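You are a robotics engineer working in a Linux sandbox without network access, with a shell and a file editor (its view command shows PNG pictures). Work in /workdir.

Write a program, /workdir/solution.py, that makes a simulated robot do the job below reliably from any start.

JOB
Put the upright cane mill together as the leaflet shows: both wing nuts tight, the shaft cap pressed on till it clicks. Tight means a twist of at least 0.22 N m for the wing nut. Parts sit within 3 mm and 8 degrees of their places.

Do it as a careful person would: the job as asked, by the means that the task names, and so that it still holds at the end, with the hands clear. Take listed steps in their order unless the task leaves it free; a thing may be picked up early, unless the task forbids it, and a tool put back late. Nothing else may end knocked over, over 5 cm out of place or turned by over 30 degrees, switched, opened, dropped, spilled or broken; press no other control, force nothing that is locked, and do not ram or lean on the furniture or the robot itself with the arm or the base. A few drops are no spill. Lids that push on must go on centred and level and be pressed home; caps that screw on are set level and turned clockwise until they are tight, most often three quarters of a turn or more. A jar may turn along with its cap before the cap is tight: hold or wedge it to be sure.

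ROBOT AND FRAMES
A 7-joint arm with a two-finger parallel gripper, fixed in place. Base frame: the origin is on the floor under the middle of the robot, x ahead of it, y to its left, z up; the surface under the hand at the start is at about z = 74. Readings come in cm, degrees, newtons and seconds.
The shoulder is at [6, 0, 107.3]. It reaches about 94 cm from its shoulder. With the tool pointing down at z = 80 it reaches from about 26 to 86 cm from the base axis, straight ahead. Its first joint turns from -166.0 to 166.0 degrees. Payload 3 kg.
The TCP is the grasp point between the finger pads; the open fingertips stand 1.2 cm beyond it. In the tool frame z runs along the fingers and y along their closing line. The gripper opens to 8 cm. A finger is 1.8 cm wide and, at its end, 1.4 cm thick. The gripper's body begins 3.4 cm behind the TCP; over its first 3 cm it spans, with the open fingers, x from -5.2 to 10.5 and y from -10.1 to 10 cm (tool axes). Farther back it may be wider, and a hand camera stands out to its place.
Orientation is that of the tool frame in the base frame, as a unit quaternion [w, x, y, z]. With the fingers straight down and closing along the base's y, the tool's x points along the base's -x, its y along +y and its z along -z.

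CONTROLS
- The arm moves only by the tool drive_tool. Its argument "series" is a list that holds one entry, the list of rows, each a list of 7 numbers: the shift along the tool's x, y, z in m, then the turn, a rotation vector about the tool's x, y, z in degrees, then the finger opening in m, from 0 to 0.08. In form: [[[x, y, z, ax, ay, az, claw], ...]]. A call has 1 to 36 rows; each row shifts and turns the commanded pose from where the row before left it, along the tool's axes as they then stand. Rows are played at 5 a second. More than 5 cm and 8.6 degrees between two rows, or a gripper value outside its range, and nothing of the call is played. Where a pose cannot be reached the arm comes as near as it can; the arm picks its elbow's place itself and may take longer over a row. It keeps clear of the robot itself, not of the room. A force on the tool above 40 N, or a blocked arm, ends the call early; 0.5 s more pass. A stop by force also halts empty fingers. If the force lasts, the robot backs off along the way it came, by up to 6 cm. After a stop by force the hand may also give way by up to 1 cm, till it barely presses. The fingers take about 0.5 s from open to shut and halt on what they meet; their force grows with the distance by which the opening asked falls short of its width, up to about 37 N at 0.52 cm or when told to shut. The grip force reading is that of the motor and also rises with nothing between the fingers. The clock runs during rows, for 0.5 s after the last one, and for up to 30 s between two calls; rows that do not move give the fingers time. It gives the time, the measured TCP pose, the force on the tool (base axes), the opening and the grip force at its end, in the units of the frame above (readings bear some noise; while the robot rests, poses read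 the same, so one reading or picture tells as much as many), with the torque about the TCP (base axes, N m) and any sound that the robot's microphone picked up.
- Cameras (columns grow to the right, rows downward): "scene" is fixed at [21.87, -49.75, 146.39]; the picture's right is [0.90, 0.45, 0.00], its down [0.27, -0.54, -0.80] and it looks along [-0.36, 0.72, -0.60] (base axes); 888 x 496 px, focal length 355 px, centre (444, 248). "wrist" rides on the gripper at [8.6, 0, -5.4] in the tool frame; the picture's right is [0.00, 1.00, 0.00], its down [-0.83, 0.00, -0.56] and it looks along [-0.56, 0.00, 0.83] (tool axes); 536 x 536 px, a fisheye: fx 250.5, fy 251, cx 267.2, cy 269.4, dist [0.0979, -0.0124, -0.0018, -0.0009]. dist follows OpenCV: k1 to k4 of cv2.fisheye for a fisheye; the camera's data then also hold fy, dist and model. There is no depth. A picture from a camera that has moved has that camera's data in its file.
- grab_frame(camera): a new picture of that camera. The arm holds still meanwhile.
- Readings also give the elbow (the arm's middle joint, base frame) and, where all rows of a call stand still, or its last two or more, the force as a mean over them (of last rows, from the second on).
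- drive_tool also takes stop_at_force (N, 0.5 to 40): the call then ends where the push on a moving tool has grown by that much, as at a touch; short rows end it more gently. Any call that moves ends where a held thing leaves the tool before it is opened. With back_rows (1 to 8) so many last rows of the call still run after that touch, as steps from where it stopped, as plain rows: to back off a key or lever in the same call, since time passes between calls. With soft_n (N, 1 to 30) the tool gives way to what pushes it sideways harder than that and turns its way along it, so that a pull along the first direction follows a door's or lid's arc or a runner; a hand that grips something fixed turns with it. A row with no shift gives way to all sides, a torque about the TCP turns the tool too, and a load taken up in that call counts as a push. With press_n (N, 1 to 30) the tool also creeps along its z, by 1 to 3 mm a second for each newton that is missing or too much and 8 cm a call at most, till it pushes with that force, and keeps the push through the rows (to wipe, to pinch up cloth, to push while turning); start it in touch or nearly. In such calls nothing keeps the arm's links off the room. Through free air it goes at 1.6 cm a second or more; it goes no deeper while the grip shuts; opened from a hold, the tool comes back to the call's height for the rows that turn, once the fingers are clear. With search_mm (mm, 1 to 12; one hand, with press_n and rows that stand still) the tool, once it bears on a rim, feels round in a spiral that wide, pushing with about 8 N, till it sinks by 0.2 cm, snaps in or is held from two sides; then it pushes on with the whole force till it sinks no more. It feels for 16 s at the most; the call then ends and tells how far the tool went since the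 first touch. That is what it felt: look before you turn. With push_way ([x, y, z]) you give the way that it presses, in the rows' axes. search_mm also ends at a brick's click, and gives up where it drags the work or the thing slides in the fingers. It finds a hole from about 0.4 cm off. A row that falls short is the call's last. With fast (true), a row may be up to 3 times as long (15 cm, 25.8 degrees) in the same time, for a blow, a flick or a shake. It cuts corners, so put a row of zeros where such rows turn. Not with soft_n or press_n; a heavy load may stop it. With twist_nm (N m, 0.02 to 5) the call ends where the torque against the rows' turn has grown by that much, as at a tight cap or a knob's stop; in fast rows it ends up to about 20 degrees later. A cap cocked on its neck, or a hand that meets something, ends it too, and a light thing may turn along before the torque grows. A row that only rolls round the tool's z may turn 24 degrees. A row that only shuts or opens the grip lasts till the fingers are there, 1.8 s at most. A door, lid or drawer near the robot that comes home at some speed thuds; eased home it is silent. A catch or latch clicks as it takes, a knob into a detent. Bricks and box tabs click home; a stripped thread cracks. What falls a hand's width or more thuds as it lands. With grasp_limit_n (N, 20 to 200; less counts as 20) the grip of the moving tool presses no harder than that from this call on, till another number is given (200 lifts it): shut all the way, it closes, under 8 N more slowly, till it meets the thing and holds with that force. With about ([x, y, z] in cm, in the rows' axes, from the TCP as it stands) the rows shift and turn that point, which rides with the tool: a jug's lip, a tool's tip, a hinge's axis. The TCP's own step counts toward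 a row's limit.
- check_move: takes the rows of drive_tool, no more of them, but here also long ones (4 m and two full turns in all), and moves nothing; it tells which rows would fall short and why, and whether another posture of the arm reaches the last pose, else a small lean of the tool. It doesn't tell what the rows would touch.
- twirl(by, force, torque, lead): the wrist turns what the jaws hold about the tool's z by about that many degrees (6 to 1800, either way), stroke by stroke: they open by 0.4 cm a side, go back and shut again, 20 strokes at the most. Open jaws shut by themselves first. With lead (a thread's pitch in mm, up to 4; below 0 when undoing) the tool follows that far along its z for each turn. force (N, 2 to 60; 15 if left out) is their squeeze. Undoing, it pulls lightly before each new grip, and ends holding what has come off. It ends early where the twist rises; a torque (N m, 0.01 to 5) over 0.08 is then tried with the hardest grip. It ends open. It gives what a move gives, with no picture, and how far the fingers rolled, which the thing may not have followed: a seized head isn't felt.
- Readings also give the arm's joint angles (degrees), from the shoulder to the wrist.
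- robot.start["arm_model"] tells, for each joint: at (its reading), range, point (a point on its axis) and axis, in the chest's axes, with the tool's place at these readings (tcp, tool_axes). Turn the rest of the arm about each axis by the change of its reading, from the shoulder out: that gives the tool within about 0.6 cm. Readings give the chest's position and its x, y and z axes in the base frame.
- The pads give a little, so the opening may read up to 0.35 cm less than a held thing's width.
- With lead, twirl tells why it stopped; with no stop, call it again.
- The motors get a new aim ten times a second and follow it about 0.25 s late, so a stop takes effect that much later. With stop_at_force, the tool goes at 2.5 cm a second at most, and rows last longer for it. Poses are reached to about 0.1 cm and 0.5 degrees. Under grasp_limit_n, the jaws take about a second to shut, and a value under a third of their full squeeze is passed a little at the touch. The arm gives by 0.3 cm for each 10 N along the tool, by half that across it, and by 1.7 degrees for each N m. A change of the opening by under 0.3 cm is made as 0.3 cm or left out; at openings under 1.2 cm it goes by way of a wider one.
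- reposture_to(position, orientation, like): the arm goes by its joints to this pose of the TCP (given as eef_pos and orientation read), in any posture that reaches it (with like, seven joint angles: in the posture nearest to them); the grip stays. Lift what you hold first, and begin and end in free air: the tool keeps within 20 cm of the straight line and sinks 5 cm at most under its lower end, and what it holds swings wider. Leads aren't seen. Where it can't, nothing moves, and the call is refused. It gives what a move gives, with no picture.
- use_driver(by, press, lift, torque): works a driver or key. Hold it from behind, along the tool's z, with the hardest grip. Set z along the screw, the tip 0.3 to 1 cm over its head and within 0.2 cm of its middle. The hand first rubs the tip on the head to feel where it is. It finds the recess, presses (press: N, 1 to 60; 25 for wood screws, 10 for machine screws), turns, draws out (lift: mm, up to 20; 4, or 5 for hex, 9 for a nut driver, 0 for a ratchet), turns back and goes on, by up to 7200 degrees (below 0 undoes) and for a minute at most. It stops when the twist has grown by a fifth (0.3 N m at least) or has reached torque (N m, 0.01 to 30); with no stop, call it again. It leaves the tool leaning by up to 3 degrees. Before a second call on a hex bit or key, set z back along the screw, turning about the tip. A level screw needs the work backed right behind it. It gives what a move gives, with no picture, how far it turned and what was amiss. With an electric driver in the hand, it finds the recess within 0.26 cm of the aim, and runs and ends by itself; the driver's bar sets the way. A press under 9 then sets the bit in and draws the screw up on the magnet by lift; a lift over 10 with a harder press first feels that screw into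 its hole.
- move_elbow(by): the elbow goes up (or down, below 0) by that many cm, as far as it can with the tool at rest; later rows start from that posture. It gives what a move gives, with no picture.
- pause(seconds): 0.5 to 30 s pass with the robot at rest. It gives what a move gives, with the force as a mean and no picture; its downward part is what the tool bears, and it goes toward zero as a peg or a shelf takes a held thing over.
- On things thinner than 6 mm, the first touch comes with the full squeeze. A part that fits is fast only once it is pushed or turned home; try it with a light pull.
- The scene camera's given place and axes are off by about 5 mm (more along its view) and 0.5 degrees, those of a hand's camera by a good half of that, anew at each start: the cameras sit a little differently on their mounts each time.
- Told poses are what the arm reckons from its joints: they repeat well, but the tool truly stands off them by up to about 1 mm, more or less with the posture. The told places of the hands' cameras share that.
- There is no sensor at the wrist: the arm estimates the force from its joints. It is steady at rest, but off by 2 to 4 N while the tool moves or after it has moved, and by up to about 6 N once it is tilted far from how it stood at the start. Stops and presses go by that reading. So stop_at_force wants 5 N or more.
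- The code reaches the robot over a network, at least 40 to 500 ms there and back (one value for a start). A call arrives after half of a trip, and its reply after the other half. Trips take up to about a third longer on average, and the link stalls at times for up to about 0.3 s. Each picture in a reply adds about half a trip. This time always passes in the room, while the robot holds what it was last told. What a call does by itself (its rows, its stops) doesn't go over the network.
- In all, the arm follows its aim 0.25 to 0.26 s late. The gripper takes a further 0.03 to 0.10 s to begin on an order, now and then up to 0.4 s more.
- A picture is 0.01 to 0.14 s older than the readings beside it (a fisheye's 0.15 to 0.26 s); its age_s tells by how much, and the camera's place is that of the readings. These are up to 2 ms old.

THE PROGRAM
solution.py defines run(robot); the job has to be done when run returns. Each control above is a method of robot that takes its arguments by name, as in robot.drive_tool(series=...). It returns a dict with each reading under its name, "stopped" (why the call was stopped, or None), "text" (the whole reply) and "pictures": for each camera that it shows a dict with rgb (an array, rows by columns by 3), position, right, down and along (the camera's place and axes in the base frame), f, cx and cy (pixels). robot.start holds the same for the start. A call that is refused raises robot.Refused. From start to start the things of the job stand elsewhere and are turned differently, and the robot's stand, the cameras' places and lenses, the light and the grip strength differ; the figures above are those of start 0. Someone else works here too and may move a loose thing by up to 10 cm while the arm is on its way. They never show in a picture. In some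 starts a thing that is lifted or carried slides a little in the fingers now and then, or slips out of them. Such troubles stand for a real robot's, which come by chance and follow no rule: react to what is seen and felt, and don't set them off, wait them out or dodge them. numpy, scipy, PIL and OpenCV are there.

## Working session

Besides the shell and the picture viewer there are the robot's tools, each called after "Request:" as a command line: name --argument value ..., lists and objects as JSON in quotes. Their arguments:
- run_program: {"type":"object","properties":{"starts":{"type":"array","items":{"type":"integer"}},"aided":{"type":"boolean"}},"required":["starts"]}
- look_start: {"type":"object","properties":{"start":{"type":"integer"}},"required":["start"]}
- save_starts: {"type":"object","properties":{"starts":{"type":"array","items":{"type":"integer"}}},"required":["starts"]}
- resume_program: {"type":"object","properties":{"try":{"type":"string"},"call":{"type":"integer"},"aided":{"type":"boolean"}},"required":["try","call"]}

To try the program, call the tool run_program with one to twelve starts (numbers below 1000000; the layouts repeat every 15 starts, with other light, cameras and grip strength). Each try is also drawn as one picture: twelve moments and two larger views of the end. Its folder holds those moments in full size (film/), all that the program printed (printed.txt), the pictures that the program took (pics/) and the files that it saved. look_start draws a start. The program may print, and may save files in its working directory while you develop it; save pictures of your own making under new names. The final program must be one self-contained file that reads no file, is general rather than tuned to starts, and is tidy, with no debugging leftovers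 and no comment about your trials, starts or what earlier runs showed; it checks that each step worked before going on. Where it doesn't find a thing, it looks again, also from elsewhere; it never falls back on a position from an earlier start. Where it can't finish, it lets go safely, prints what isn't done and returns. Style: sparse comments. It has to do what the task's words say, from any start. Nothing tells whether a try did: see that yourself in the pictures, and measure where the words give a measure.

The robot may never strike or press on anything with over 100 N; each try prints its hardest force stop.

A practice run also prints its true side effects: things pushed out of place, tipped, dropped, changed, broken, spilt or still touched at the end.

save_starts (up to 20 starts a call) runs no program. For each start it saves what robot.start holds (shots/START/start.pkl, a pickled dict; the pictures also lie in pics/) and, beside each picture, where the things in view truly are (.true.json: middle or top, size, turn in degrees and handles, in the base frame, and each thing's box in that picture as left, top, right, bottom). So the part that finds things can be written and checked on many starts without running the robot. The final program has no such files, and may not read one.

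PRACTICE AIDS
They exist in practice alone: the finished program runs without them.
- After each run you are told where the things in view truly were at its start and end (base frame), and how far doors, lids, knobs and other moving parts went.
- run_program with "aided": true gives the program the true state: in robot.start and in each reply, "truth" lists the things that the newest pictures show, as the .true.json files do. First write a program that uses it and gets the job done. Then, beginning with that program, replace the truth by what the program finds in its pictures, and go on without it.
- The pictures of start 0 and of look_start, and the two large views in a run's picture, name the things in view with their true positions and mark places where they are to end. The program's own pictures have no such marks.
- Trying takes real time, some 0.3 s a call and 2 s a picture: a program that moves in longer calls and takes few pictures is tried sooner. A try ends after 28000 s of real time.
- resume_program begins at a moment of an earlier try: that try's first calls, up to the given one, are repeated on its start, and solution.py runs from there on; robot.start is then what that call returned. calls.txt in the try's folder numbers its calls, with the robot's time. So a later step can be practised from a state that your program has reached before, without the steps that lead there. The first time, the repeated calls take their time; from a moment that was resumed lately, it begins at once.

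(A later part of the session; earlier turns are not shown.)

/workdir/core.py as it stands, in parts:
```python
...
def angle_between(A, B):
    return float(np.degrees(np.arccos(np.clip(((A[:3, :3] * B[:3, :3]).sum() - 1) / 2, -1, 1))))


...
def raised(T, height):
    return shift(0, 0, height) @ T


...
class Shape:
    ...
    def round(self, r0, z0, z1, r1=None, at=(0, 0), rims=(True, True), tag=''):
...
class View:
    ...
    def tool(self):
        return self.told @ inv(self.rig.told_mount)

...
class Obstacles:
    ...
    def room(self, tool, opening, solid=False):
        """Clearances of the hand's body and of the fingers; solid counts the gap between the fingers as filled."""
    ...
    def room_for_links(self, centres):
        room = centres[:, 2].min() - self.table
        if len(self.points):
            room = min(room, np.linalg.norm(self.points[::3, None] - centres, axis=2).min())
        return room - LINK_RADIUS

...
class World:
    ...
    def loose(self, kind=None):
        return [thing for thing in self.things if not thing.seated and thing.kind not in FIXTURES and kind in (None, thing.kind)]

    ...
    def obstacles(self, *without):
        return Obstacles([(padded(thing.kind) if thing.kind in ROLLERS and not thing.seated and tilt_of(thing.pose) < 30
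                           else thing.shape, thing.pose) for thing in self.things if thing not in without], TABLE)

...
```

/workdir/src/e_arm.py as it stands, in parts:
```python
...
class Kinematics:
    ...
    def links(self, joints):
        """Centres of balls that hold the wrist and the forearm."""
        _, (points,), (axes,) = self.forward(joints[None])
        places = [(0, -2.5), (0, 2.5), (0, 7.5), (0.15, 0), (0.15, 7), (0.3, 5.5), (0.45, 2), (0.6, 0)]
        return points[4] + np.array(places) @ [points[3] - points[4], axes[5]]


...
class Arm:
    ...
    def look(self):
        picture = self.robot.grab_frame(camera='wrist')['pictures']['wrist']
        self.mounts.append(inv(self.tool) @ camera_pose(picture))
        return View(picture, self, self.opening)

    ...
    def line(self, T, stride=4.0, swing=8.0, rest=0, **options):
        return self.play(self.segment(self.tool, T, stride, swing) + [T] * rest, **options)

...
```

View /workdir/runs/042_start143/film.png

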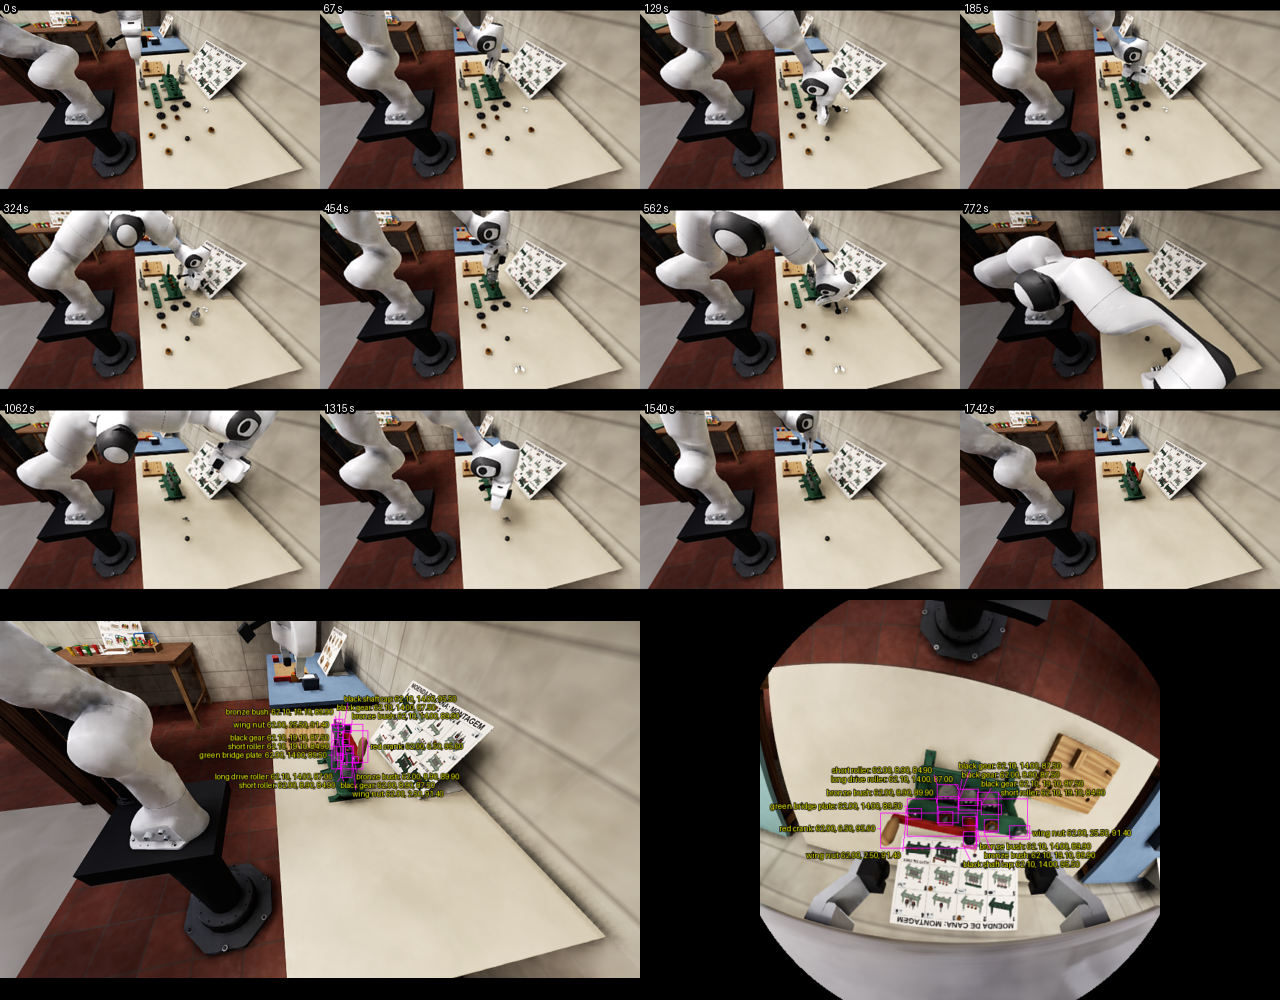

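```bash
cd /workdir && cut -d' ' -f4- runs/042_start*/calls.txt | sed 's/[0-9.]\+/N/g' | sort | uniq -c | sort -rn | head -20; ls runs/042_start143/pics | head -6; ls runs/042_start143/pics | wc -l; cat runs/042_start143/pics/$(ls runs/042_start143/pics | grep json | sed -n 20p); echo; cat mk.sh; cat dev.py | head -60; cat res.py; grep -h "passed its limit" runs/0[34]*/log.txt | cut -c1-20,150-260 | head -30
```

```text
   6250 drive_tool
   1345 grab_frame
     36 move_elbow
000_scene.json
000_scene.png
000_wrist.json
000_wrist.png
002_wrist.json
002_wrist.png
330
{"position": [68.61, 12.43, 87.83], "right": [-0.7039, -0.7103, 0.0009], "down": [-0.5085, 0.5048, 0.6976], "along": [-0.4959, 0.4906, -0.7166], "f": 250.5, "cx": 267.2, "cy": 269.4, "fy": 251.0, "dist": [0.0979, -0.0124, -0.0018, -0.0009], "model": "fisheye", "age_s": 0.22}
#!/bin/bash
cd /workdir; cat src/[a-y]_*.py > core.py; cat core.py t_dev.py "$@" > solution.py; python3 -c "import ast;ast.parse(open('solution.py').read())"
from core import *
import pickle, glob, json
from vis import save, gam
np.set_printoptions(precision=3,suppress=True,linewidth=200)
def load(f): return pickle.load(open(f,'rb'))
class Rig0:
    def __init__(s):
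        s.told_mount=shift(8.62,0,-5.415)@ry(-34.2)@rz(90); s.mount=s.told_mount.copy()
def loadview(f,rig):
    p=load(f); return View(p,rig,p.get('grip',8.0))
def overlay(view,items,size=400,centre=None,half=None,g=.6,blockers=()):
    pts=[view.project(visible_edges(s,T,view,blockers)[0]) for s,T in items]; pts=np.vstack(pts) if pts else np.zeros((0,2))
    if centre is None:
        if not len(pts): return np.zeros((size,size,3),np.uint8)
        lo,hi=pts.min(0),pts.max(0); c=(lo+hi)/2; half=half or (hi-lo).max()/2+8
    else: c=np.array(centre) if len(centre)==2 else view.project(np.array(centre))
    k=size/2/half
    M=np.array([[k,0,size/2-k*c[0]],[0,k,size/2-k*c[1]]])
    im=cv2.warpAffine(gam(view.rgb,g),M,(size,size),flags=cv2.INTER_CUBIC)
    for p in pts@M[:,:2].T+M[:,2]: cv2.circle(im,(int(p[0]*16),int(p[1]*16)),12,(255,0,255),-1,cv2.LINE_AA,4)
    return im
def tagfit(shape,obs,reach=3,centre=False,blockers=()):
    """obs: list of (view,T)"""
    acc={}
    for v,T in obs:
        P,Tn,tags=visible_edges(shape,T,v,blockers)
        if not len(P): continue
        m,g,w=match_edges(v,P,Tn,reach)
        Pl=apply(inv(T),P); tl=Tn@T[:3,:3]; gl=g@T[:3,:3]; eye=apply(inv(T),v.eye)
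        for t in set(tags):
            k=tags==t
            if t.endswith('wall') or t.endswith('side'):
                o=unit(np.cross(Pl[k]-eye,tl[k]))
                at=[c[0] for c in shape.cones if c[5]+' wall'==t]; at=at[0] if at else np.zeros(3)
                o*=np.sign(((Pl[k]-at)*o*[1,1,0]).sum(1))[:,None]
            else: o=unit(np.cross(tl[k],UP))
            acc.setdefault(t,[]).append((np.c_[(gl[k]*o).sum(1),gl[k][:,2],gl[k][:,:2]*centre],m[k],w[k]))
    for t in sorted(acc):
        A,m,w=(np.concatenate(c) for c in zip(*acc[t])); x=np.zeros(4)
        if t.endswith('wall') or t.endswith('side'): A[:,1]=0
        for _ in range(15):
            ww=w/(1+((m-A@x)/.5)**2); x=np.linalg.solve((A.T*ww)@A+np.eye(4)*5,(A.T*ww)@m)
        print(f'{t:16s} n={len(m):4d} dr={x[0]:+.3f} dz={x[1]:+.3f}'+(f' dx={x[2]:+.3f} dy={x[3]:+.3f}' if centre else '')+f' share {np.mean(w*np.exp(-(m-A@x)**2)):.2f} w {w.mean():.2f}')
def mounterr(rig):
    return np.r_[rig.mount[:3,3]-rig.told_mount[:3,3],rotvec(rig.mount@inv(rig.told_mount))]
def rig0():
    rig=Rig0(); rig.mount=shift(0.04,-0.19,-0.06)@spin(np.array([0.04,-0.2,-0.13]),rig.told_mount[:3,3])@rig.told_mount; return rig
def crops(run,tags,c=(267,350),half=100,size=400,cols=3,g=.8,out='v/a.png'):
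    d=glob.glob(f'runs/{run:03d}_*')[0]; ims=[]
    for t in tags:
        im=load(f'{d}/{t}.pkl')['rgb']; k=size/2/half
        im=cv2.warpAffine(gam(im,g),np.array([[k,0,size/2-k*c[0]],[0,k,size/2-k*c[1]]]),(size,size),flags=cv2.INTER_CUBIC)
        cv2.putText(im,t,(4,16),0,.55,(255,255,0),1); ims.append(im)
    save(out,ims,cols)
"""res.py run start view [extra.py]: builds solution.py to resume from that picture."""
import sys,pickle,base64,zlib,glob,subprocess,numpy as np
run,start,n=map(int,sys.argv[1:4]); d=glob.glob(f'runs/{run:03d}_start{start}')[0]
p=pickle.load(open(f'{d}/v{n:03d}.pkl','rb')); W=pickle.load(open(f'{d}/world.pkl','rb'))
S={k:W[k] for k in ('kin','mount','told_mount','tone','bearing','on_table')}; S['things']=p['things']; S['held']=p['held']; S['last']=None
F=np.linalg.inv(p['things'][0][1])
for i,(k,T,sc,seated) in enumerate(p['things']):
    L=F@T
    if i and not seated and abs(L[1,3])<1 and abs(L[0,3])<12 and L[2,3]>4 and not p['held']: S['last']=i
open('/tmp/state.py','w').write("STATE = '%s'\n"%base64.b64encode(zlib.compress(pickle.dumps(S))).decode())
subprocess.run(['./mk.sh','/tmp/state.py',*sys.argv[4:]])
lines=[l.split() for l in open(f'{d}/calls.txt') if 'grab_frame' in l]
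total=len(glob.glob(f'{d}/v*.pkl'))
print('try',d.split('/')[1],'call',lines[n-1-total][0],'last',S['last'])
 780    ! stopped inured one [] [48.63  6.64 75.64] [-1.5 -0.5 -2. ] 4.6
 317    ! stopped insured one [] [76.06 14.64 82.64] [0.6 1.  0.2] 7.48
 317 TROUBLE stoppedded pose is now the measured one | stopped in row 28: the force on the tool passed its limit at 40 N (the readi
 267    ! stopped insured one [] [48.28  8.49 77.47] [ 1.5 -0.5  0.3] 0.0
 267   dragged [-2.0the stop); the commanded pose is now the measured one
 607    ! stopped inured one [] [48.29  6.8  76.16] [-6.4  5.  -0.6] 4.58
 216    ! stopped inured one [] [52.12 52.42 75.86] [0.6 0.2 1.2] 1.67
 669    ! stopped insured one [] [64.12 58.16 86.38] [-1.1  2.4  0.1] 5.64
 669 TROUBLE stoppedded pose is now the measured one | stopped in row 24: the force on the tool passed its limit at 40 N (the readi
 692    ! stopped insured one [] [63.97 58.31 80.44] [-1.3  0.4  0.6] 5.64
 692 TROUBLE stoppedded pose is now the measured one | stopped in row 33: the force on the tool passed its limit at 40 N (the readi
 495    ! stopped inured one [] [48.45  6.83 75.7 ] [-11.3   9.3   6.5] 4.54
 495    ! stopped inured one [] [48.46  6.74 75.65] [ 2.4 -0.1 -2.4] 4.6
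 546    ! stopped inured one [] [48.58  6.91 75.85] [0.  0.6 0. ] 5.87
 547    ! stopped inured one [] [48.67  6.87 75.83] [-0.5  0.6 -0.5] 5.87
 272    ! stopped inured one [] [47.52 65.   75.72] [0.9 2.3 0.3] 5.59
 218    ! stopped inured one [] [37.3  50.37 81.  ] [-0.4  0.9  1.3] 2.89
```

```bash
cd /workdir
./mk.sh; cat t_dev.py
```

```text
# ---- dev harness
import pickle, time, traceback
np.set_printoptions(precision=2, suppress=True, linewidth=200)
LOG = open('log.txt', 'w')
class DevArm(Arm):
    n = 0; t = 0; calls = 0
    def read(s, reply):
        Arm.read(s, reply); s.t = reply['t']; s.calls += 1
        if 'heard' in s.text or s.stopped and 'changed by as much' not in s.stopped and 'torque grew' not in s.stopped:
            print('%4.0f    ! %s %s' % (s.t, s.stopped or '', [l for l in s.text.split('\n') if 'heard' in l]), s.tool[:3, 3], s.force, s.opening, file=LOG, flush=True)
    def look(s):
        picture = s.robot.grab_frame(camera='wrist')['pictures']['wrist']; s.calls += 1
        s.mounts.append(inv(s.tool) @ camera_pose(picture))
        d = dict(picture); d['grip'] = s.opening; d['mount'] = s.mount; d['told_mount'] = s.told_mount; s.n += 1
        w = s.job.world
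        d['things'] = [(t.kind, t.pose, t.score, t.seated) for t in w.things]; d['joints'] = s.joints; d['call'] = s.calls - 1
        d['held'] = s.job.held and (w.things.index(s.job.held), s.job.grip)
        pickle.dump(d, open('v%03d.pkl' % s.n, 'wb'))
        v = View(picture, s, s.opening); v.n = s.n
        return v
def dump(job, name):
    w = job.world
    pickle.dump(dict(things=[(t.kind, t.pose, t.score, t.seated) for t in w.things], cells=w.cells.astype(np.float32), on_table=w.on_table,
                     mount=job.arm.mount, told_mount=job.arm.told_mount, tone=job.arm.tone, bearing=job.bearing, kin=job.kin.__dict__), open(name + '.pkl', 'wb'))
class DevJob(Job):
    troubles = 0
    def note(s, text):
        s.troubles += text.startswith('TROUBLE')
        print('%4.0f %s' % (s.arm.t, text), file=LOG, flush=True)
    def recover(s, *a):
        try: return Job.recover(s, *a)
        except Trouble as e:
            s.note(f'TROUBLE in recovering: {e} | {s.arm.stopped}'); raise
    def fill_seats(s):
        try: return Job.fill_seats(s)
        except Trouble as e:
            s.note(f'GAVE UP: {e}'); raise
    def take_stock_anew(s):
        Job.take_stock_anew(s)
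        for t in s.world.things:
            if not t.seated: s.note('anew %s %s %.0f %.0f %.2f' % (t.kind, t.core, yaw_of(t.pose), tilt_of(t.pose), t.score))
    def take_stock(s):
        Job.take_stock(s); dump(s, 'world')
        for t in s.world.things: s.note('%s %s %.0f %.0f %.2f' % (t.kind, t.core, yaw_of(t.pose), tilt_of(t.pose), t.score))
STATE = None
def restore(robot):
    import base64, zlib
    S = pickle.loads(zlib.decompress(base64.b64decode(STATE)))
    arm = DevArm.__new__(DevArm); arm.robot = robot; arm.kin = Kinematics.__new__(Kinematics); arm.kin.__dict__.update(S['kin'])
    arm.heard = ''; arm.read(robot.start); arm.claw = 0 if S['held'] else arm.opening; arm.mounts = []; arm.mount, arm.told_mount = S['mount'], S['told_mount']
    job = arm.job = DevJob(robot, arm); w = job.world; arm.tone, job.bearing = S['tone'], S['bearing']
    grid = np.mgrid[18:98:CELL, -75:75:CELL, 0:1].transpose(1, 2, 3, 0)[:, :, 0]
    w.cells = apply(shift(*arm.kin.shoulder[:2], TABLE) @ rz(job.bearing), grid); w.on_table = S['on_table']
    for k, T, sc, seated in S['things']:
        t = Thing(k, T, sc); t.seated = seated; w.things.append(t)
    if S['last'] is not None: w.things[S['last']].seated = True
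    if S['held']: job.held, job.grip, job.width = w.things[S['held'][0]], S['held'][1], arm.opening
    dump(job, 'world')
    return arm, job
def body(job):
    job.assemble()
def run(robot):
    t0 = time.process_time(); end = 'ok'; cv2.setNumThreads(1)
    if STATE: arm, job = restore(robot)
    else: arm = DevArm(robot, robot.start); job = arm.job = DevJob(robot, arm)
    try:
        if not STATE: job.take_stock()
        body(job)
    except Exception as e:
        end = repr(e); job.note(traceback.format_exc()[-700:])
    job.stand_clear(); job.note(f'END {job.left_undone()}')
    print(end, '| seated', sum(t.seated for t in job.world.things), 'troubles', job.troubles, 'pics', arm.n, 'cpu %.0f' % (time.process_time() - t0), 'MB', __import__('resource').getrusage(0).ru_maxrss // 1024)
```

Request:
run_program --starts '[135,137,139,142,143]'

```text
start 135: the program ran to its end; ended at 1260 s after 593 calls; force stops 0; side effects: none; picture: runs/043_start135/film.png
truly, at the start (base frame, cm): bronze bush middle [50.0, 19.4, 75.1], turned 155.0 degrees; bronze bush middle [54.4, 37.8, 75.1], turned -163.0 degrees; bronze bush middle [47.4, 36.8, 75.1], turned 148.0 degrees; bronze bush middle [63.4, 36.5, 75.1], turned -157.0 degrees; bronze bush middle [39.3, 24.0, 75.1], turned 60.0 degrees; bronze bush middle [61.7, 48.5, 75.1], turned -165.0 degrees; short roller middle [8.0, 56.7, 80.5], turned -68.0 degrees; black gear middle [79.6, 32.8, 75.1], turned 66.0 degrees; long drive roller middle [6.5, 85.0, 82.6], turned -46.0 degrees; black gear middle [53.7, 26.0, 75.1], turned -114.0 degrees; short roller middle [31.1, 82.5, 80.5], turned -112.0 degrees; black gear middle [69.0, 23.0, 75.1], turned 21.0 degrees; green bridge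 plate middle [35.0, 37.9, 74.7], turned -46.0 degrees; red crank middle [10.2, 66.2, 81.4], turned -45.0 degrees; wing nut middle [46.5, 64.8, 74.7], turned -139.0 degrees; wing nut middle [58.9, 18.0, 74.7], turned -138.0 degrees
truly, at the end (base frame, cm): bronze bush middle [44.6, 50.1, 89.9], turned -74.0 degrees; bronze bush middle [37.4, 57.3, 89.9], turned -5.0 degrees; bronze bush middle [41.0, 53.7, 89.9], turned -147.0 degrees; short roller middle [37.4, 57.3, 84.9], turned 79.0 degrees; black gear middle [44.6, 50.1, 87.5], turned -160.0 degrees; long drive roller middle [41.1, 53.7, 87.0], turned 74.0 degrees; black gear middle [41.1, 53.7, 87.5], turned -46.0 degrees; short roller middle [44.6, 50.1, 84.9], turned -42.0 degrees; black gear middle [37.4, 57.3, 87.5], turned -162.0 degrees; green bridge plate middle [41.0, 53.7, 89.5], turned 135.0 degrees; red crank middle [46.3, 48.3, 95.6], turned -46.0 degrees; wing nut middle [49.1, 45.6, 91.4], turned -171.0 degrees; wing nut middle [32.9, 61.9, 91.4], turned 16.0 degrees; black shaft cap middle [41.1, 53.7, 95.5], turned -129.0 degrees
ok | seated 17 troubles 0 pics 94 cpu 149 MB 348

start 137: the program ran to its end; ended at 1274 s after 623 calls; force stops 0; side effects: none; picture: runs/043_start137/film.png
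truly, at the start (base frame, cm): bronze bush middle [52.2, -52.2, 75.1], turned -150.0 degrees; bronze bush middle [55.0, -24.3, 75.1], turned 143.0 degrees; bronze bush middle [38.9, -74.3, 75.1], turned 35.0 degrees; bronze bush middle [34.7, -49.0, 75.1], turned 22.0 degrees; bronze bush middle [15.1, -55.7, 75.1], turned -94.0 degrees; bronze bush middle [23.3, -52.4, 75.1], turned 0.0 degrees; short roller middle [86.2, -26.9, 80.5], turned 59.0 degrees; black gear middle [40.5, -42.3, 75.1], turned 115.0 degrees; long drive roller middle [80.0, -32.8, 76.4], turned 16.0 degrees; black gear middle [69.1, -40.6, 75.1], turned -59.0 degrees; short roller middle [63.8, -0.5, 80.5], turned -127.0 degrees; black gear middle [35.8, -61.9, 75.1], turned 144.0 degrees; green bridge plate middle [40.3, -27.2, 74.7], turned -130.0 degrees; red crank middle [74.7, -2.6, 81.4], turned -136.0 degrees; wing nut middle [53.6, -59.1, 74.7], turned -137.0 degrees; wing nut middle [50.5, -70.1, 74.7], turned -138.0 degrees
truly, at the end (base frame, cm): bronze bush middle [57.2, -37.5, 89.9], turned -165.0 degrees; bronze bush middle [60.9, -33.9, 89.9], turned -48.0 degrees; bronze bush middle [64.5, -30.3, 89.9], turned 145.0 degrees; short roller middle [57.2, -37.5, 84.9], turned 169.0 degrees; black gear middle [60.9, -33.9, 87.5], turned -135.0 degrees; long drive roller middle [60.9, -33.9, 87.0], turned -75.0 degrees; black gear middle [64.5, -30.2, 87.5], turned 109.0 degrees; short roller middle [64.5, -30.3, 84.9], turned -10.0 degrees; black gear middle [57.2, -37.5, 87.5], turned -71.0 degrees; green bridge plate middle [60.9, -33.9, 89.5], turned 45.0 degrees; red crank middle [55.6, -39.3, 95.6], turned -135.0 degrees; wing nut middle [52.7, -42.1, 91.4], turned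 117.0 degrees; wing nut middle [69.0, -25.8, 91.4], turned -70.0 degrees; black shaft cap middle [60.9, -34.0, 95.5], turned 97.0 degrees
ok | seated 17 troubles 0 pics 103 cpu 239 MB 347

start 139: the program ran to its end; ended at 1129 s after 567 calls; force stops 0; side effects: none; picture: runs/043_start139/film.png
truly, at the start (base frame, cm): bronze bush middle [65.2, 3.0, 75.1], turned -153.0 degrees; bronze bush middle [54.2, 18.1, 75.1], turned 114.0 degrees; bronze bush middle [56.6, 28.2, 75.1], turned 100.0 degrees; bronze bush middle [41.4, 26.4, 75.1], turned -58.0 degrees; bronze bush middle [69.5, 10.0, 75.1], turned -84.0 degrees; bronze bush middle [61.0, 9.7, 75.1], turned 24.0 degrees; short roller middle [15.3, 83.7, 80.5], turned -156.0 degrees; black gear middle [43.0, 15.1, 75.1], turned 128.0 degrees; long drive roller middle [58.9, 48.4, 82.6], turned 111.0 degrees; black gear middle [79.0, 16.2, 75.1], turned -113.0 degrees; short roller middle [32.9, 80.5, 80.5], turned 114.0 degrees; black gear middle [64.5, 20.5, 75.1], turned -7.0 degrees; green bridge plate middle [26.0, 31.9, 74.7], turned -40.0 degrees; red crank middle [6.1, 55.6, 81.4], turned -40.0 degrees; wing nut middle [75.4, 23.2, 74.7], turned -2.0 degrees; wing nut middle [33.6, 38.4, 74.7], turned 108.0 degrees
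truly, at the end (base frame, cm): bronze bush middle [41.0, 46.7, 89.9], turned -118.0 degrees; bronze bush middle [44.6, 43.0, 89.9], turned 132.0 degrees; bronze bush middle [37.4, 50.3, 89.9], turned 64.0 degrees; short roller middle [37.4, 50.3, 84.9], turned 139.0 degrees; black gear middle [41.0, 46.7, 87.5], turned 135.0 degrees; long drive roller middle [41.0, 46.7, 87.0], turned -45.0 degrees; black gear middle [44.7, 43.0, 87.5], turned -161.0 degrees; short roller middle [44.7, 43.0, 84.9], turned -162.0 degrees; black gear middle [37.4, 50.4, 87.5], turned 19.0 degrees; green bridge plate middle [41.0, 46.6, 89.5], turned 135.0 degrees; red crank middle [46.3, 41.4, 95.6], turned -45.0 degrees; wing nut middle [32.9, 54.8, 91.4], turned 5.0 degrees; wing nut middle [49.2, 38.5, 91.4], turned -99.0 degrees; black shaft cap middle [41.0, 46.7, 95.5], turned -123.0 degrees
ok | seated 17 troubles 0 pics 89 cpu 120 MB 350

start 142: the program ran to its end; ended at 1255 s after 657 calls; force stops 0; side effects: none; picture: runs/043_start142/film.png
truly, at the start (base frame, cm): bronze bush middle [37.7, -12.4, 75.1], turned 85.0 degrees; bronze bush middle [55.0, -35.2, 75.1], turned -15.0 degrees; bronze bush middle [62.3, -27.5, 75.1], turned 110.0 degrees; bronze bush middle [45.7, 0.3, 75.1], turned -78.0 degrees; bronze bush middle [50.7, 10.0, 75.1], turned 8.0 degrees; bronze bush middle [71.8, -30.3, 75.1], turned -9.0 degrees; short roller middle [47.3, 18.6, 80.5], turned -17.0 degrees; black gear middle [50.1, -10.4, 75.1], turned -119.0 degrees; long drive roller middle [66.6, 58.4, 82.6], turned -65.0 degrees; black gear middle [69.8, -14.6, 75.1], turned 104.0 degrees; short roller middle [67.9, 50.9, 76.4], turned -89.0 degrees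; black gear middle [38.0, -5.2, 75.1], turned -60.0 degrees; green bridge plate middle [37.5, 15.8, 74.7], turned -84.0 degrees; red crank middle [42.1, 47.1, 81.4], turned -89.0 degrees; wing nut middle [34.9, -19.0, 74.7], turned -172.0 degrees; wing nut middle [63.4, -3.3, 74.7], turned 164.0 degrees
truly, at the end (base frame, cm): bronze bush middle [56.9, 8.8, 89.9], turned 9.0 degrees; bronze bush middle [57.0, 14.0, 89.9], turned 15.0 degrees; bronze bush middle [56.9, 19.1, 89.9], turned 70.0 degrees; short roller middle [57.0, 19.2, 84.9], turned 95.0 degrees; black gear middle [57.0, 14.0, 87.5], turned -89.0 degrees; long drive roller middle [57.0, 14.1, 87.0], turned 90.0 degrees; black gear middle [56.9, 19.2, 87.5], turned 154.0 degrees; short roller middle [56.9, 8.8, 84.9], turned -25.0 degrees; black gear middle [56.9, 8.8, 87.5], turned -26.0 degrees; green bridge plate middle [56.9, 14.0, 89.5], turned -90.0 degrees; red crank middle [57.0, 6.5, 95.6], turned -90.0 degrees; wing nut middle [57.0, 25.5, 91.4], turned -144.0 degrees; wing nut middle [57.0, 2.5, 91.4], turned -149.0 degrees; black shaft cap middle [57.0, 14.1, 95.5], turned 160.0 degrees
ok | seated 17 troubles 1 pics 113 cpu 278 MB 347

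start 143: the program ran to its end; ended at 1310 s after 659 calls; force stops 1, the hardest at 40 N; side effects: none; picture: runs/043_start143/film.png
truly, at the start (base frame, cm): bronze bush middle [40.8, 0.5, 75.1], turned 173.0 degrees; bronze bush middle [41.1, -23.4, 75.1], turned -28.0 degrees; bronze bush middle [74.6, -26.3, 75.1], turned 12.0 degrees; bronze bush middle [48.1, -33.1, 75.1], turned 124.0 degrees; bronze bush middle [48.8, -19.1, 75.1], turned -122.0 degrees; bronze bush middle [58.1, -14.8, 75.1], turned 180.0 degrees; short roller middle [76.3, 34.1, 80.5], turned -68.0 degrees; black gear middle [49.0, -11.0, 75.1], turned -146.0 degrees; long drive roller middle [39.6, 19.0, 82.6], turned -111.0 degrees; black gear middle [68.3, -4.9, 75.1], turned -19.0 degrees; short roller middle [72.6, 19.9, 80.5], turned -12.0 degrees; black gear middle [59.1, -6.5, 75.1], turned -126.0 degrees; green bridge plate middle [48.6, 8.9, 74.7], turned 91.0 degrees; red crank middle [45.7, 46.2, 81.4], turned -93.0 degrees; wing nut middle [68.7, 10.0, 74.7], turned 7.0 degrees; wing nut middle [79.2, -11.4, 74.7], turned -87.0 degrees
truly, at the end (base frame, cm): bronze bush middle [61.9, 8.8, 89.9], turned 104.0 degrees; bronze bush middle [62.0, 14.0, 89.9], turned 13.0 degrees; bronze bush middle [62.0, 19.1, 89.9], turned -112.0 degrees; short roller middle [61.9, 8.9, 84.9], turned -25.0 degrees; black gear middle [62.0, 19.1, 87.5], turned -26.0 degrees; long drive roller middle [62.0, 14.0, 87.0], turned -150.0 degrees; black gear middle [61.9, 8.9, 87.5], turned -26.0 degrees; short roller middle [62.0, 19.1, 84.9], turned 95.0 degrees; black gear middle [62.0, 14.0, 87.5], turned -90.0 degrees; green bridge plate middle [62.0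, 14.0, 89.5], turned 90.0 degrees; red crank middle [62.0, 6.5, 95.6], turned -90.0 degrees; wing nut middle [62.0, 2.5, 91.4], turned -120.0 degrees; wing nut middle [62.0, 25.5, 91.4], turned -63.0 degrees; black shaft cap middle [62.0, 14.0, 95.5], turned -26.0 degrees
ok | seated 17 troubles 2 pics 122 cpu 300 MB 347
```

```bash
cd /workdir && grep -n "TROUBLE\|   ! " runs/043_start*/log.txt | cut -c1-330; n=$(grep -n "passed its limit" runs/043_start143/log.txt | head -1 | cut -d: -f1); sed -n "$((n-10)),$((n+12))p" runs/043_start143/log.txt | cut -c1-260; sed -n '/^class Obstacles/,/^def cheapest/p' src/f_plan.py; sed -n '/^def ladder/,$p' src/f_plan.py
```

```text
runs/043_start135/log.txt:284:1246    !  ['heard: snap'] [40.87 53.79 95.89] [-5.9 -3.  14.9] 2.27
runs/043_start137/log.txt:56: 196    ! stopped in row 2: it sank and bears again, or is held from two sides; the commanded pose is now the measured one [] [ 64.42 -30.23  81.04] [-0.3  1.2  1.5] 2.85
runs/043_start137/log.txt:307:1262    !  ['heard: snap'] [ 60.87 -33.88  96.15] [-2.8  3.7 15.3] 2.29
runs/043_start139/log.txt:189: 670    ! stopped in row 2: it sank and bears again, or is held from two sides; the commanded pose is now the measured one [] [44.51 42.99 91.45] [1.6 0.1 3.4] 2.92
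runs/043_start139/log.txt:269:1115    !  ['heard: snap'] [40.73 46.69 96.15] [ 1.3 -4.3 14.7] 2.27
runs/043_start142/log.txt:144: 529 TROUBLE the arm fell short of its goal | None
runs/043_start142/log.txt:313:1202    ! stopped in row 2: it sank and bears again, or is held from two sides; the commanded pose is now the measured one [] [56.99  7.39 95.8 ] [ 1.3 -2.4  2.6] 1.68
runs/043_start142/log.txt:330:1244    ! stopped in row 4: the force on the tool changed by as much as was asked; the commanded pose now lies on the row's line, as far along as the tool got ['heard: snap'] [57.14 14.04 96.28] [-1.8 -3.5  2.2] 2.24
runs/043_start143/log.txt:54: 149    ! stopped in row 2: it sank and bears again, or is held from two sides; the commanded pose is now the measured one [] [61.98 19.09 81.1 ] [-0.4 -0.7 -0.2] 2.84
runs/043_start143/log.txt:127: 397    ! stopped in row 12: the held thing left the tool; the commanded pose is now the measured one ['heard: thud'] [ 72.68  29.69 108.87] [-0.9 -0.7 -2. ] 0.0
runs/043_start143/log.txt:128: 397 TROUBLE stopped on the way: stopped in row 12: the held thing left the tool; the commanded pose is now the measured one | stopped in row 12: the held thing left the tool; the commanded pose is now the measured one
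runs/043_start143/log.txt:224: 750    ! stopped in row 2: the force on the tool passed its limit at 40 N (the readings are from after the stop); the commanded pose is now the measured one [] [48.71  6.84 75.75] [-1.1  0.  -4.1] 5.88
runs/043_start143/log.txt:296:1053    ! stopped in row 24: the held thing left the tool; the commanded pose is now the measured one [] [ 71.02 -14.16  80.36] [-1.5 -0.6 -1.1] 0.0
runs/043_start143/log.txt:297:1053 TROUBLE stopped on the way: stopped in row 24: the held thing left the tool; the commanded pose is now the measured one | stopped in row 24: the held thing left the tool; the commanded pose is now the measured one
runs/043_start143/log.txt:356:1299    !  ['heard: snap'] [62.02 13.94 95.93] [-3.6 -0.5 15.5] 2.25
 717     travel [  12.   13.   -6.  118.   12.   54. -126.] for [   7.   13.    0.  118.   11.   54. -124.] off 0.10 0.2 
 717   in hand [ 0.01 -0.   -0.02] [-0.01 -0.53  0.27] 0.35/0.35 w 2.58 view 79
 717   aim short [-0.03 -0.02] dz 0.01 share 0.57
 725   lowered [-0.05  0.07  0.03] F [-0.1 -0.1 -0.6] 
 727   confirm [0.01 0.04 0.  ] 0.1 0.45  view 80
 727 mount plate from [48.6  8.9 74.7]
 741     travel [ 10.   8.  -3. 148.  45.  30.  55.] for [  7.   8.   0. 148.  44.  29.  56.] off 0.07 0.3 
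 741   seen plate moved [0.02 0.03 0.  ] turn [ 0.  0. -0.] share 0.68 colour 0.95
 741   plan cost 4.0 tilt 20>20 [ -2.  25.  11. 143.  56.  19.  42.]
 746   close [0.02 0.01 0.  ] [ 0.    0.   -0.01] 0.58 view 82
 750    ! stopped in row 2: the force on the tool passed its limit at 40 N (the readings are from after the stop); the commanded pose is now the measured one [] [48.71  6.84 75.75] [-1.1  0.  -4.1] 5.88
 752   grip 4.61 for 4.64 off [-0.07  0.01  0.14]
 758     travel [ 11.   9.  -4. 121.  27.  50.  80.] for [  7.   9.   0. 121.  26.  50.  80.] off 0.07 0.2 
 758   in hand [-0.08  0.    0.07] [ 0.   0.4 -0.1] 0.67/0.67 w 4.61 view 83
 766   lowered [ 0.07  0.08 -0.04] F [-1.8 -1.2 -5.1] 
 768   confirm [ 0.04  0.13 -0.  ] -0.1 0.52  view 84
 768 mount bush from [ 41.  -23.5  75.3]
 781     travel [-17.  31. -18. 121.  11.  71.  -6.] for [-35.  29.   0. 121.   2.  70.   2.] off 0.09 0.3 
 781   seen bush moved [0.02 0.05 0.  ] turn [0. 0. 0.] share 0.57 colour 0.82
 781   plan cost 2.9 tilt 40>40 [-35.  33.   0. 120.   2.  67.   2.]
 786   close [-0.01 -0.03  0.  ] [0. 0. 0.] 0.50 view 86
 788   grip 2.86 for 2.96 off [-0.02  0.01  0.02]
 795     travel [ 11.  36.  -0.  76.   7. 108.  11.] for [ 11.  36.   0.  76.   7. 108.  11.] off 0.15 0.5 
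class Obstacles:
    def __init__(self, things, table):
        self.table = table
        self.points = np.vstack([np.zeros((0, 3))] + [apply(T, shape.points) for shape, T in things])

    def near(self, T, radius=38.0):
        out = Obstacles([], self.table)
        out.points = self.points[np.linalg.norm(self.points[:, :2] - T[:2, 3], axis=1) < radius]
        return out

    def room(self, tool, opening, solid=False):
        """Clearances of the hand's body and of the fingers; solid counts the gap between the fingers as filled."""
        local = apply(inv(tool), self.points)
        local = local[(np.abs(local - [2.5, 0, -12]) < [12, 15, 18]).all(1)]
        body = min(HAND_SOLIDS.distance(local), apply(tool, HAND_SOLIDS.corners)[:, 2].min() - self.table)
        local[:, 1] = np.maximum(np.abs(local[:, 1]) - opening / 2, 1.2 if solid else -9)
        fingers = FINGER_SOLIDS.distance(local[(np.abs(local - [0, 1, -1]) < [4, 5, 6]).all(1)])
        tips = min(apply(T, FINGER_SOLIDS.corners)[:, 2].min() for T in finger_poses(tool, opening)) - self.table
        return body, fingers if tips > 0.25 else min(fingers, 3 * tips - 0.1)

    def room_for_links(self, centres):
        room = centres[:, 2].min() - self.table
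        if len(self.points):
            room = min(room, np.linalg.norm(self.points[::3, None] - centres, axis=2).min())
        return room - LINK_RADIUS

    def gap_to(self, shape, T):
        local = apply(inv(T), self.points)
        local = local[((local > shape.points.min(0) - 3) & (local < shape.points.max(0) + 3)).all(1)]
        return shape.distance(local).min() if len(local) else 3.0

    def room_for_part(self, shape, T):
        return min(self.gap_to(shape, T), apply(T, shape.points)[:, 2].min() - self.table)


def tightness(body, fingers):
    if body < 0.25 or fingers < 0.08:
        return np.inf
    return 3 * max(0.0, 1 - body / 1.5) ** 2 + 1.5 * max(0.0, 1 - fingers / 0.6) ** 2


class Stances:
    """Rates tool poses that are come at from straight above; equal poses are rated once."""

    def __init__(self, kin, obstacles, poses, openings, spare=0.0):
        self.kin, self.obstacles, self.spare = kin, obstacles, spare
        keys = np.c_[np.round(np.reshape(poses, (len(poses), -1)), 2) + 0.0, openings]
        _, first, self.index = np.unique(keys, axis=0, return_index=True, return_inverse=True)
        self.poses, self.openings = np.array(poses)[first], np.array(openings)[first]
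        self.angles, self.bounds = kin.solve(self.poses)
        self.rated = np.zeros(len(first), bool)

    @property
    def costs(self):
        """Exact for the rated poses, at most that for the others."""
        return self.bounds[self.index]

    def joints(self, i):
        return self.angles[self.index[i]]

    def rate(self, i):
        """Tells whether there was anything new to work out."""
        k = self.index[i]
        if self.rated[k]:
            return False
        self.rated[k] = True
        near = self.obstacles.near(self.poses[k])
        links = near.room_for_links(self.kin.links(self.angles[k]))
        if -1.2 < links < 0.3:
            self.bounds[k], links = self.bounds[k] + 18 - 8 * links, 0.3
        room, height = np.array([links, np.inf]), 0.0
        while height < 20 and np.isfinite(tightness(*room)):
            here = np.subtract(near.room(raised(self.poses[k], height), self.openings[k]), self.spare)
            room, height = np.minimum(room, here), height + np.clip(here.min() - 0.3, 1.1, 4)
        self.bounds[k] += tightness(*room)
        return True


def cheapest(costs, *legs):
def ladder(kin, T, joints, top):
    """Poses and joints straight up from T, drawn in toward the shoulder where the reach runs out."""
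    inward = unit((kin.shoulder - T[:3, 3]) * [1, 1, 0])
    rises, pulls = np.arange(3.0, max(top - T[2, 3], 4), 3.0), (0, 0.7, 1.5, 3, 5, 8, 12)
    poses = [shift(UP * rise + inward * pull) @ T for rise in rises for pull in pulls]
    angles, strain = kin.inverse(poses, joints)
    if np.isinf(strain[:len(pulls)]).all():
        angles, strain = kin.solve(np.array(poses))
    rungs, least = [(T, joints)], 0
    for k in range(len(rises)):
        fine = [i for i in range(least, len(pulls)) if np.isfinite(strain[k * len(pulls) + i])]
        if not fine:
            break
        least = fine[0]
        rungs.append((poses[k * len(pulls) + least], angles[k * len(pulls) + least]))
    return rungs


def route(kin, obstacles, start, goal, opening, load=None, margin=2.5):
    """Tool poses that lead up, across and down again; start and goal are (pose, joints)."""
    up, down = (ladder(kin, *end, obstacles.table + 56) for end in (start, goal))
    best = (-np.inf, None)
    for height in np.arange(max(start[0][2, 3], goal[0][2, 3]), obstacles.table + 58, 3.0):
        a, b = ([rung for rung in rungs if rung[0][2, 3] < height + 1.5] for rungs in (up, down))
        count = int(max(gap(a[-1][0], b[-1][0]) / 2.5, np.abs(a[-1][1] - b[-1][1]).max() / 6)) + 2
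        joints = np.linspace(a[-1][1], b[-1][1], count)
        across = kin.forward(joints)[0]
        room = np.inf
        for T, q in zip(across, joints):
            near = obstacles.near(T)
            room = min(room, *near.room(T, opening, True), near.room_for_links(kin.links(q)) + 1.5)
            if load:
                room = min(room, near.room_for_part(load[0], T @ load[1]))
            if room <= best[0]:
                break
        if room > best[0]:
            best = (room, [rung[0] for rung in a] + list(across[1:-1]) + [rung[0] for rung in b[::-1]])
        if room >= margin:
            break
    if best[0] < 0.5:
        raise Trouble('no free way for the hand')
    return best[1]
```

```bash
cd /workdir && cat > /tmp/x.py <<'E'
def body(job):
    arm, w = job.arm, job.world
    plate = w.loose('plate')[0]
    print('tool', arm.tool[:3].round(2).tolist(), arm.joints, arm.opening)
    ob = w.obstacles(plate)
    T0 = arm.tool
    arm.claw = arm.opening
    for k in range(8):
        T = raised(T0, -0.2 * (k + 1))
        arm.line(T, rest=2)
        print(k, arm.tool[:3, 3], 'off', angle_between(arm.tool, T).round(2), 'F', arm.force, 'M', arm.torque, arm.joints, np.round(ob.room(arm.tool, arm.opening), 2), round(ob.room_for_links(job.kin.links(arm.joints)), 2), (arm.stopped or '')[:70])
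        if arm.stopped or np.linalg.norm(arm.force) > 15: break
    job.robot.grab_frame(camera='scene'); arm.look()
    job.stand_clear = lambda: None
E
python3 res.py 43 143 82 /tmp/x.py; sed -n '/^class Kinematics/,/^class Arm/p' src/e_arm.py; sed -n '/^def finger_shape\|^def hand/,$p' src/b_shapes.py | tail -32
```

```text
try 043_start143 call 317 last None
class Kinematics:
    """Works on whole batches of joint angles or poses."""

    def __init__(self, start):
        model, chest = start['arm_model'], np.array(start['chest position'])
        self.home, self.limits = np.array(model['at']), np.array(model['range'])
        self.points, self.axes = np.array(model['point']) + chest, unit(model['axis'])
        self.tool = shift(model['tcp'] + chest)
        self.tool[:3, :3] = Rotation.from_matrix(np.transpose(model['tool_axes'])).as_matrix()
        self.shoulder = self.points[0]

    def forward(self, joints):
        """Tool poses, and the points and axes of the joints."""
        T = np.tile(np.eye(4), (len(joints), 1, 1))
        points, axes = [], []
        for point, axis, angles in zip(self.points, self.axes, (joints - self.home).T):
            points.append(T[:, :3, :3] @ point + T[:, :3, 3])
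            axes.append(T[:, :3, :3] @ axis)
            step = np.tile(np.eye(4), (len(joints), 1, 1))
            step[:, :3, :3] = Rotation.from_rotvec(angles[:, None] * axis, degrees=True).as_matrix()
            step[:, :3, 3] = point - step[:, :3, :3] @ point
            T = T @ step
        return T @ self.tool, np.stack(points, 1), np.stack(axes, 1)

    def inverse(self, poses, seed=None):
        """Joint angles for the poses, and how awkward each is (inf: out of reach)."""
        poses = np.asarray(poses)
        if seed is None:
            away = poses[:, :2, 3] - self.shoulder[:2]
            azimuth = np.degrees(np.arctan2(away[:, 1], away[:, 0]))
            upright = poses[:, :3, 1] - poses[:, 2:3, 1] * (poses[:, :3, 2] - UP) / (poses[:, 2:3, 2] - 1.0001)
            yaw = np.degrees(np.arctan2(-upright[:, 0], upright[:, 1]))
            joints = np.tile([0.0, 30, 0, 95, 0, 55, 0], (len(poses), 1))
            joints[:, 0], joints[:, 6] = azimuth, wrap(azimuth - yaw + 45) - 45
        else:
            joints = np.array(np.broadcast_to(seed, (len(poses), 7)), float)
        low, high = self.limits.T + [[4], [-4]]
        low[3] = 30
        for k in range(45):
            T, points, axes = self.forward(joints)
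            turn = Rotation.from_matrix(poses[:, :3, :3] @ T[:, :3, :3].transpose(0, 2, 1)).as_rotvec()
            error = np.hstack([poses[:, :3, 3] - T[:, :3, 3], 25 * turn])
            J = np.concatenate([np.cross(axes, T[:, None, :3, 3] - points), 25 * axes], 2).transpose(0, 2, 1)
            ease = np.zeros_like(joints)
            if k < 35:
                ease[:, 2] = -0.1 * joints[:, 2]
                ease += 0.3 * (np.clip(joints, low + 15, high - 15) - joints)
            ease = np.radians(ease)
            rest = error - (J @ ease[..., None])[..., 0]
            gram = J @ J.transpose(0, 2, 1) + 4 * np.eye(6)
            step = np.degrees(ease + (J.transpose(0, 2, 1) @ np.linalg.solve(gram, rest[..., None]))[..., 0])
            step /= np.maximum(1, np.abs(step).max(1, keepdims=True) / 12)
            joints = np.clip(joints + step, low, high)
        room = np.minimum(joints - low, high - joints)
        strain = (np.clip(1 - room / 20, 0, 1) ** 2).sum(1) * 2 + np.clip(1 - joints[:, 5] / 20, 0, 2)
        strain += (np.maximum(np.abs(joints[:, 2]) - 35, 0) / 12) ** 2
        strain += 0.3 * (joints[:, 2] / 45) ** 2 + np.clip(np.abs(joints[:, 4]) / 25 - 3.2, 0, 2)
        return joints, np.where(np.linalg.norm(error, axis=1) < 0.15, strain, np.inf)

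    def solve(self, poses):
        """Like inverse, but tries other wrist postures where the first one is awkward."""
        joints, strain = self.inverse(poses)
        for twist in (-80, 80, -145, 145):
            again = np.flatnonzero((strain > 1) & (poses[:, 2, 2] > -0.8))
            if len(again):
                seed = np.tile([0.0, 30, 0, 110, twist, 65, 0], (len(again), 1))
                wrist = poses[again, :2, 3] - 20 * poses[again, :2, 2] - self.shoulder[:2]
                seed[:, 0] = np.degrees(np.arctan2(wrist[:, 1], wrist[:, 0]))
                roll = (np.linalg.inv(self.forward(seed)[0]) @ poses[again])
                seed[:, 6] = wrap(np.degrees(np.arctan2(roll[:, 1, 0] - roll[:, 0, 1], roll[:, 0, 0] + roll[:, 1, 1])) + 45) - 45
                other, cost = self.inverse(poses[again], seed)
                better = cost < strain[again]
                joints[again[better]], strain[again[better]] = other[better], cost[better]
        return joints, strain

    def links(self, joints):
        """Centres of balls that hold the wrist and the forearm."""
        _, (points,), (axes,) = self.forward(joints[None])
        places = [(0, -2.5), (0, 2.5), (0, 7.5), (0.15, 0), (0.15, 7), (0.3, 5.5), (0.45, 2), (0.6, 0)]
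        return points[4] + np.array(places) @ [points[3] - points[4], axes[5]]


def eased(count):
    t = np.arange(1, count + 1) / count
    return t if count < 3 else 0.5 * t + 0.25 * (1 - np.cos(np.pi * t))


class Arm:
```

Request:
resume_program --try "043_start143" --call 317

```text
start 143: the program ran to its end; ended at 760 s after 5 calls; force stops 0; side effects: none; picture: runs/044_start143/film.png
truly, at the start (base frame, cm): bronze bush middle [40.8, 0.5, 75.1], turned 173.0 degrees; bronze bush middle [41.1, -23.4, 75.1], turned -28.0 degrees; bronze bush middle [74.6, -26.3, 75.1], turned 12.0 degrees; bronze bush middle [48.1, -33.1, 75.1], turned 124.0 degrees; bronze bush middle [48.8, -19.1, 75.1], turned -122.0 degrees; bronze bush middle [58.1, -14.8, 75.1], turned 180.0 degrees; short roller middle [76.3, 34.1, 80.5], turned -68.0 degrees; black gear middle [49.0, -11.0, 75.1], turned -146.0 degrees; long drive roller middle [39.6, 19.0, 82.6], turned -111.0 degrees; black gear middle [68.3, -4.9, 75.1], turned -19.0 degrees; short roller middle [72.6, 19.9, 80.5], turned -12.0 degrees; black gear middle [59.1, -6.5, 75.1], turned -126.0 degrees; green bridge plate middle [48.6, 8.9, 74.7], turned 91.0 degrees; red crank middle [45.7, 46.2, 81.4], turned -93.0 degrees; wing nut middle [68.7, 10.0, 74.7], turned 7.0 degrees; wing nut middle [79.2, -11.4, 74.7], turned -87.0 degrees
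truly, at the end (base frame, cm): bronze bush middle [40.8, 0.5, 75.1], turned 173.0 degrees; bronze bush middle [41.1, -23.4, 75.1], turned -28.0 degrees; bronze bush middle [58.1, -14.8, 75.1], turned 180.0 degrees; short roller middle [61.9, 8.9, 84.9], turned -25.0 degrees; black gear middle [62.0, 19.1, 87.5], turned -26.0 degrees; long drive roller middle [62.0, 14.0, 87.0], turned -150.0 degrees; black gear middle [61.9, 8.9, 87.5], turned -26.0 degrees; short roller middle [62.0, 19.1, 84.9], turned 95.0 degrees; black gear middle [62.0, 14.0, 87.5], turned -90.0 degrees; green bridge plate middle [48.6, 8.9, 74.7], turned 91.0 degrees; red crank middle [45.7, 46.2, 81.4], turned -93.0 degrees; wing nut middle [69.4, -20.2, 74.8], turned 27.0 degrees; wing nut middle [79.2, -11.4, 74.7], turned -87.0 degrees; black shaft cap middle [59.8, -28.3, 75.0], turned -85.0 degrees
tool [[-0.02, 1.0, -0.0, 48.78], [0.94, 0.02, 0.34, 6.8], [0.34, 0.0, -0.94, 76.83]] [  9.5  22.1  -0.4 142.8  60.6  23.1  40.2] 5.88
AttributeError("'float' object has no attribute 'round'") | seated 9 troubles 0 pics 1 cpu 1 MB 275
```

```bash
cd /workdir && sed -i 's/angle_between(arm.tool, T).round(2)/round(angle_between(arm.tool, T), 2)/' /tmp/x.py && python3 res.py 43 143 82 /tmp/x.py
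```

```text
try 043_start143 call 317 last None
```

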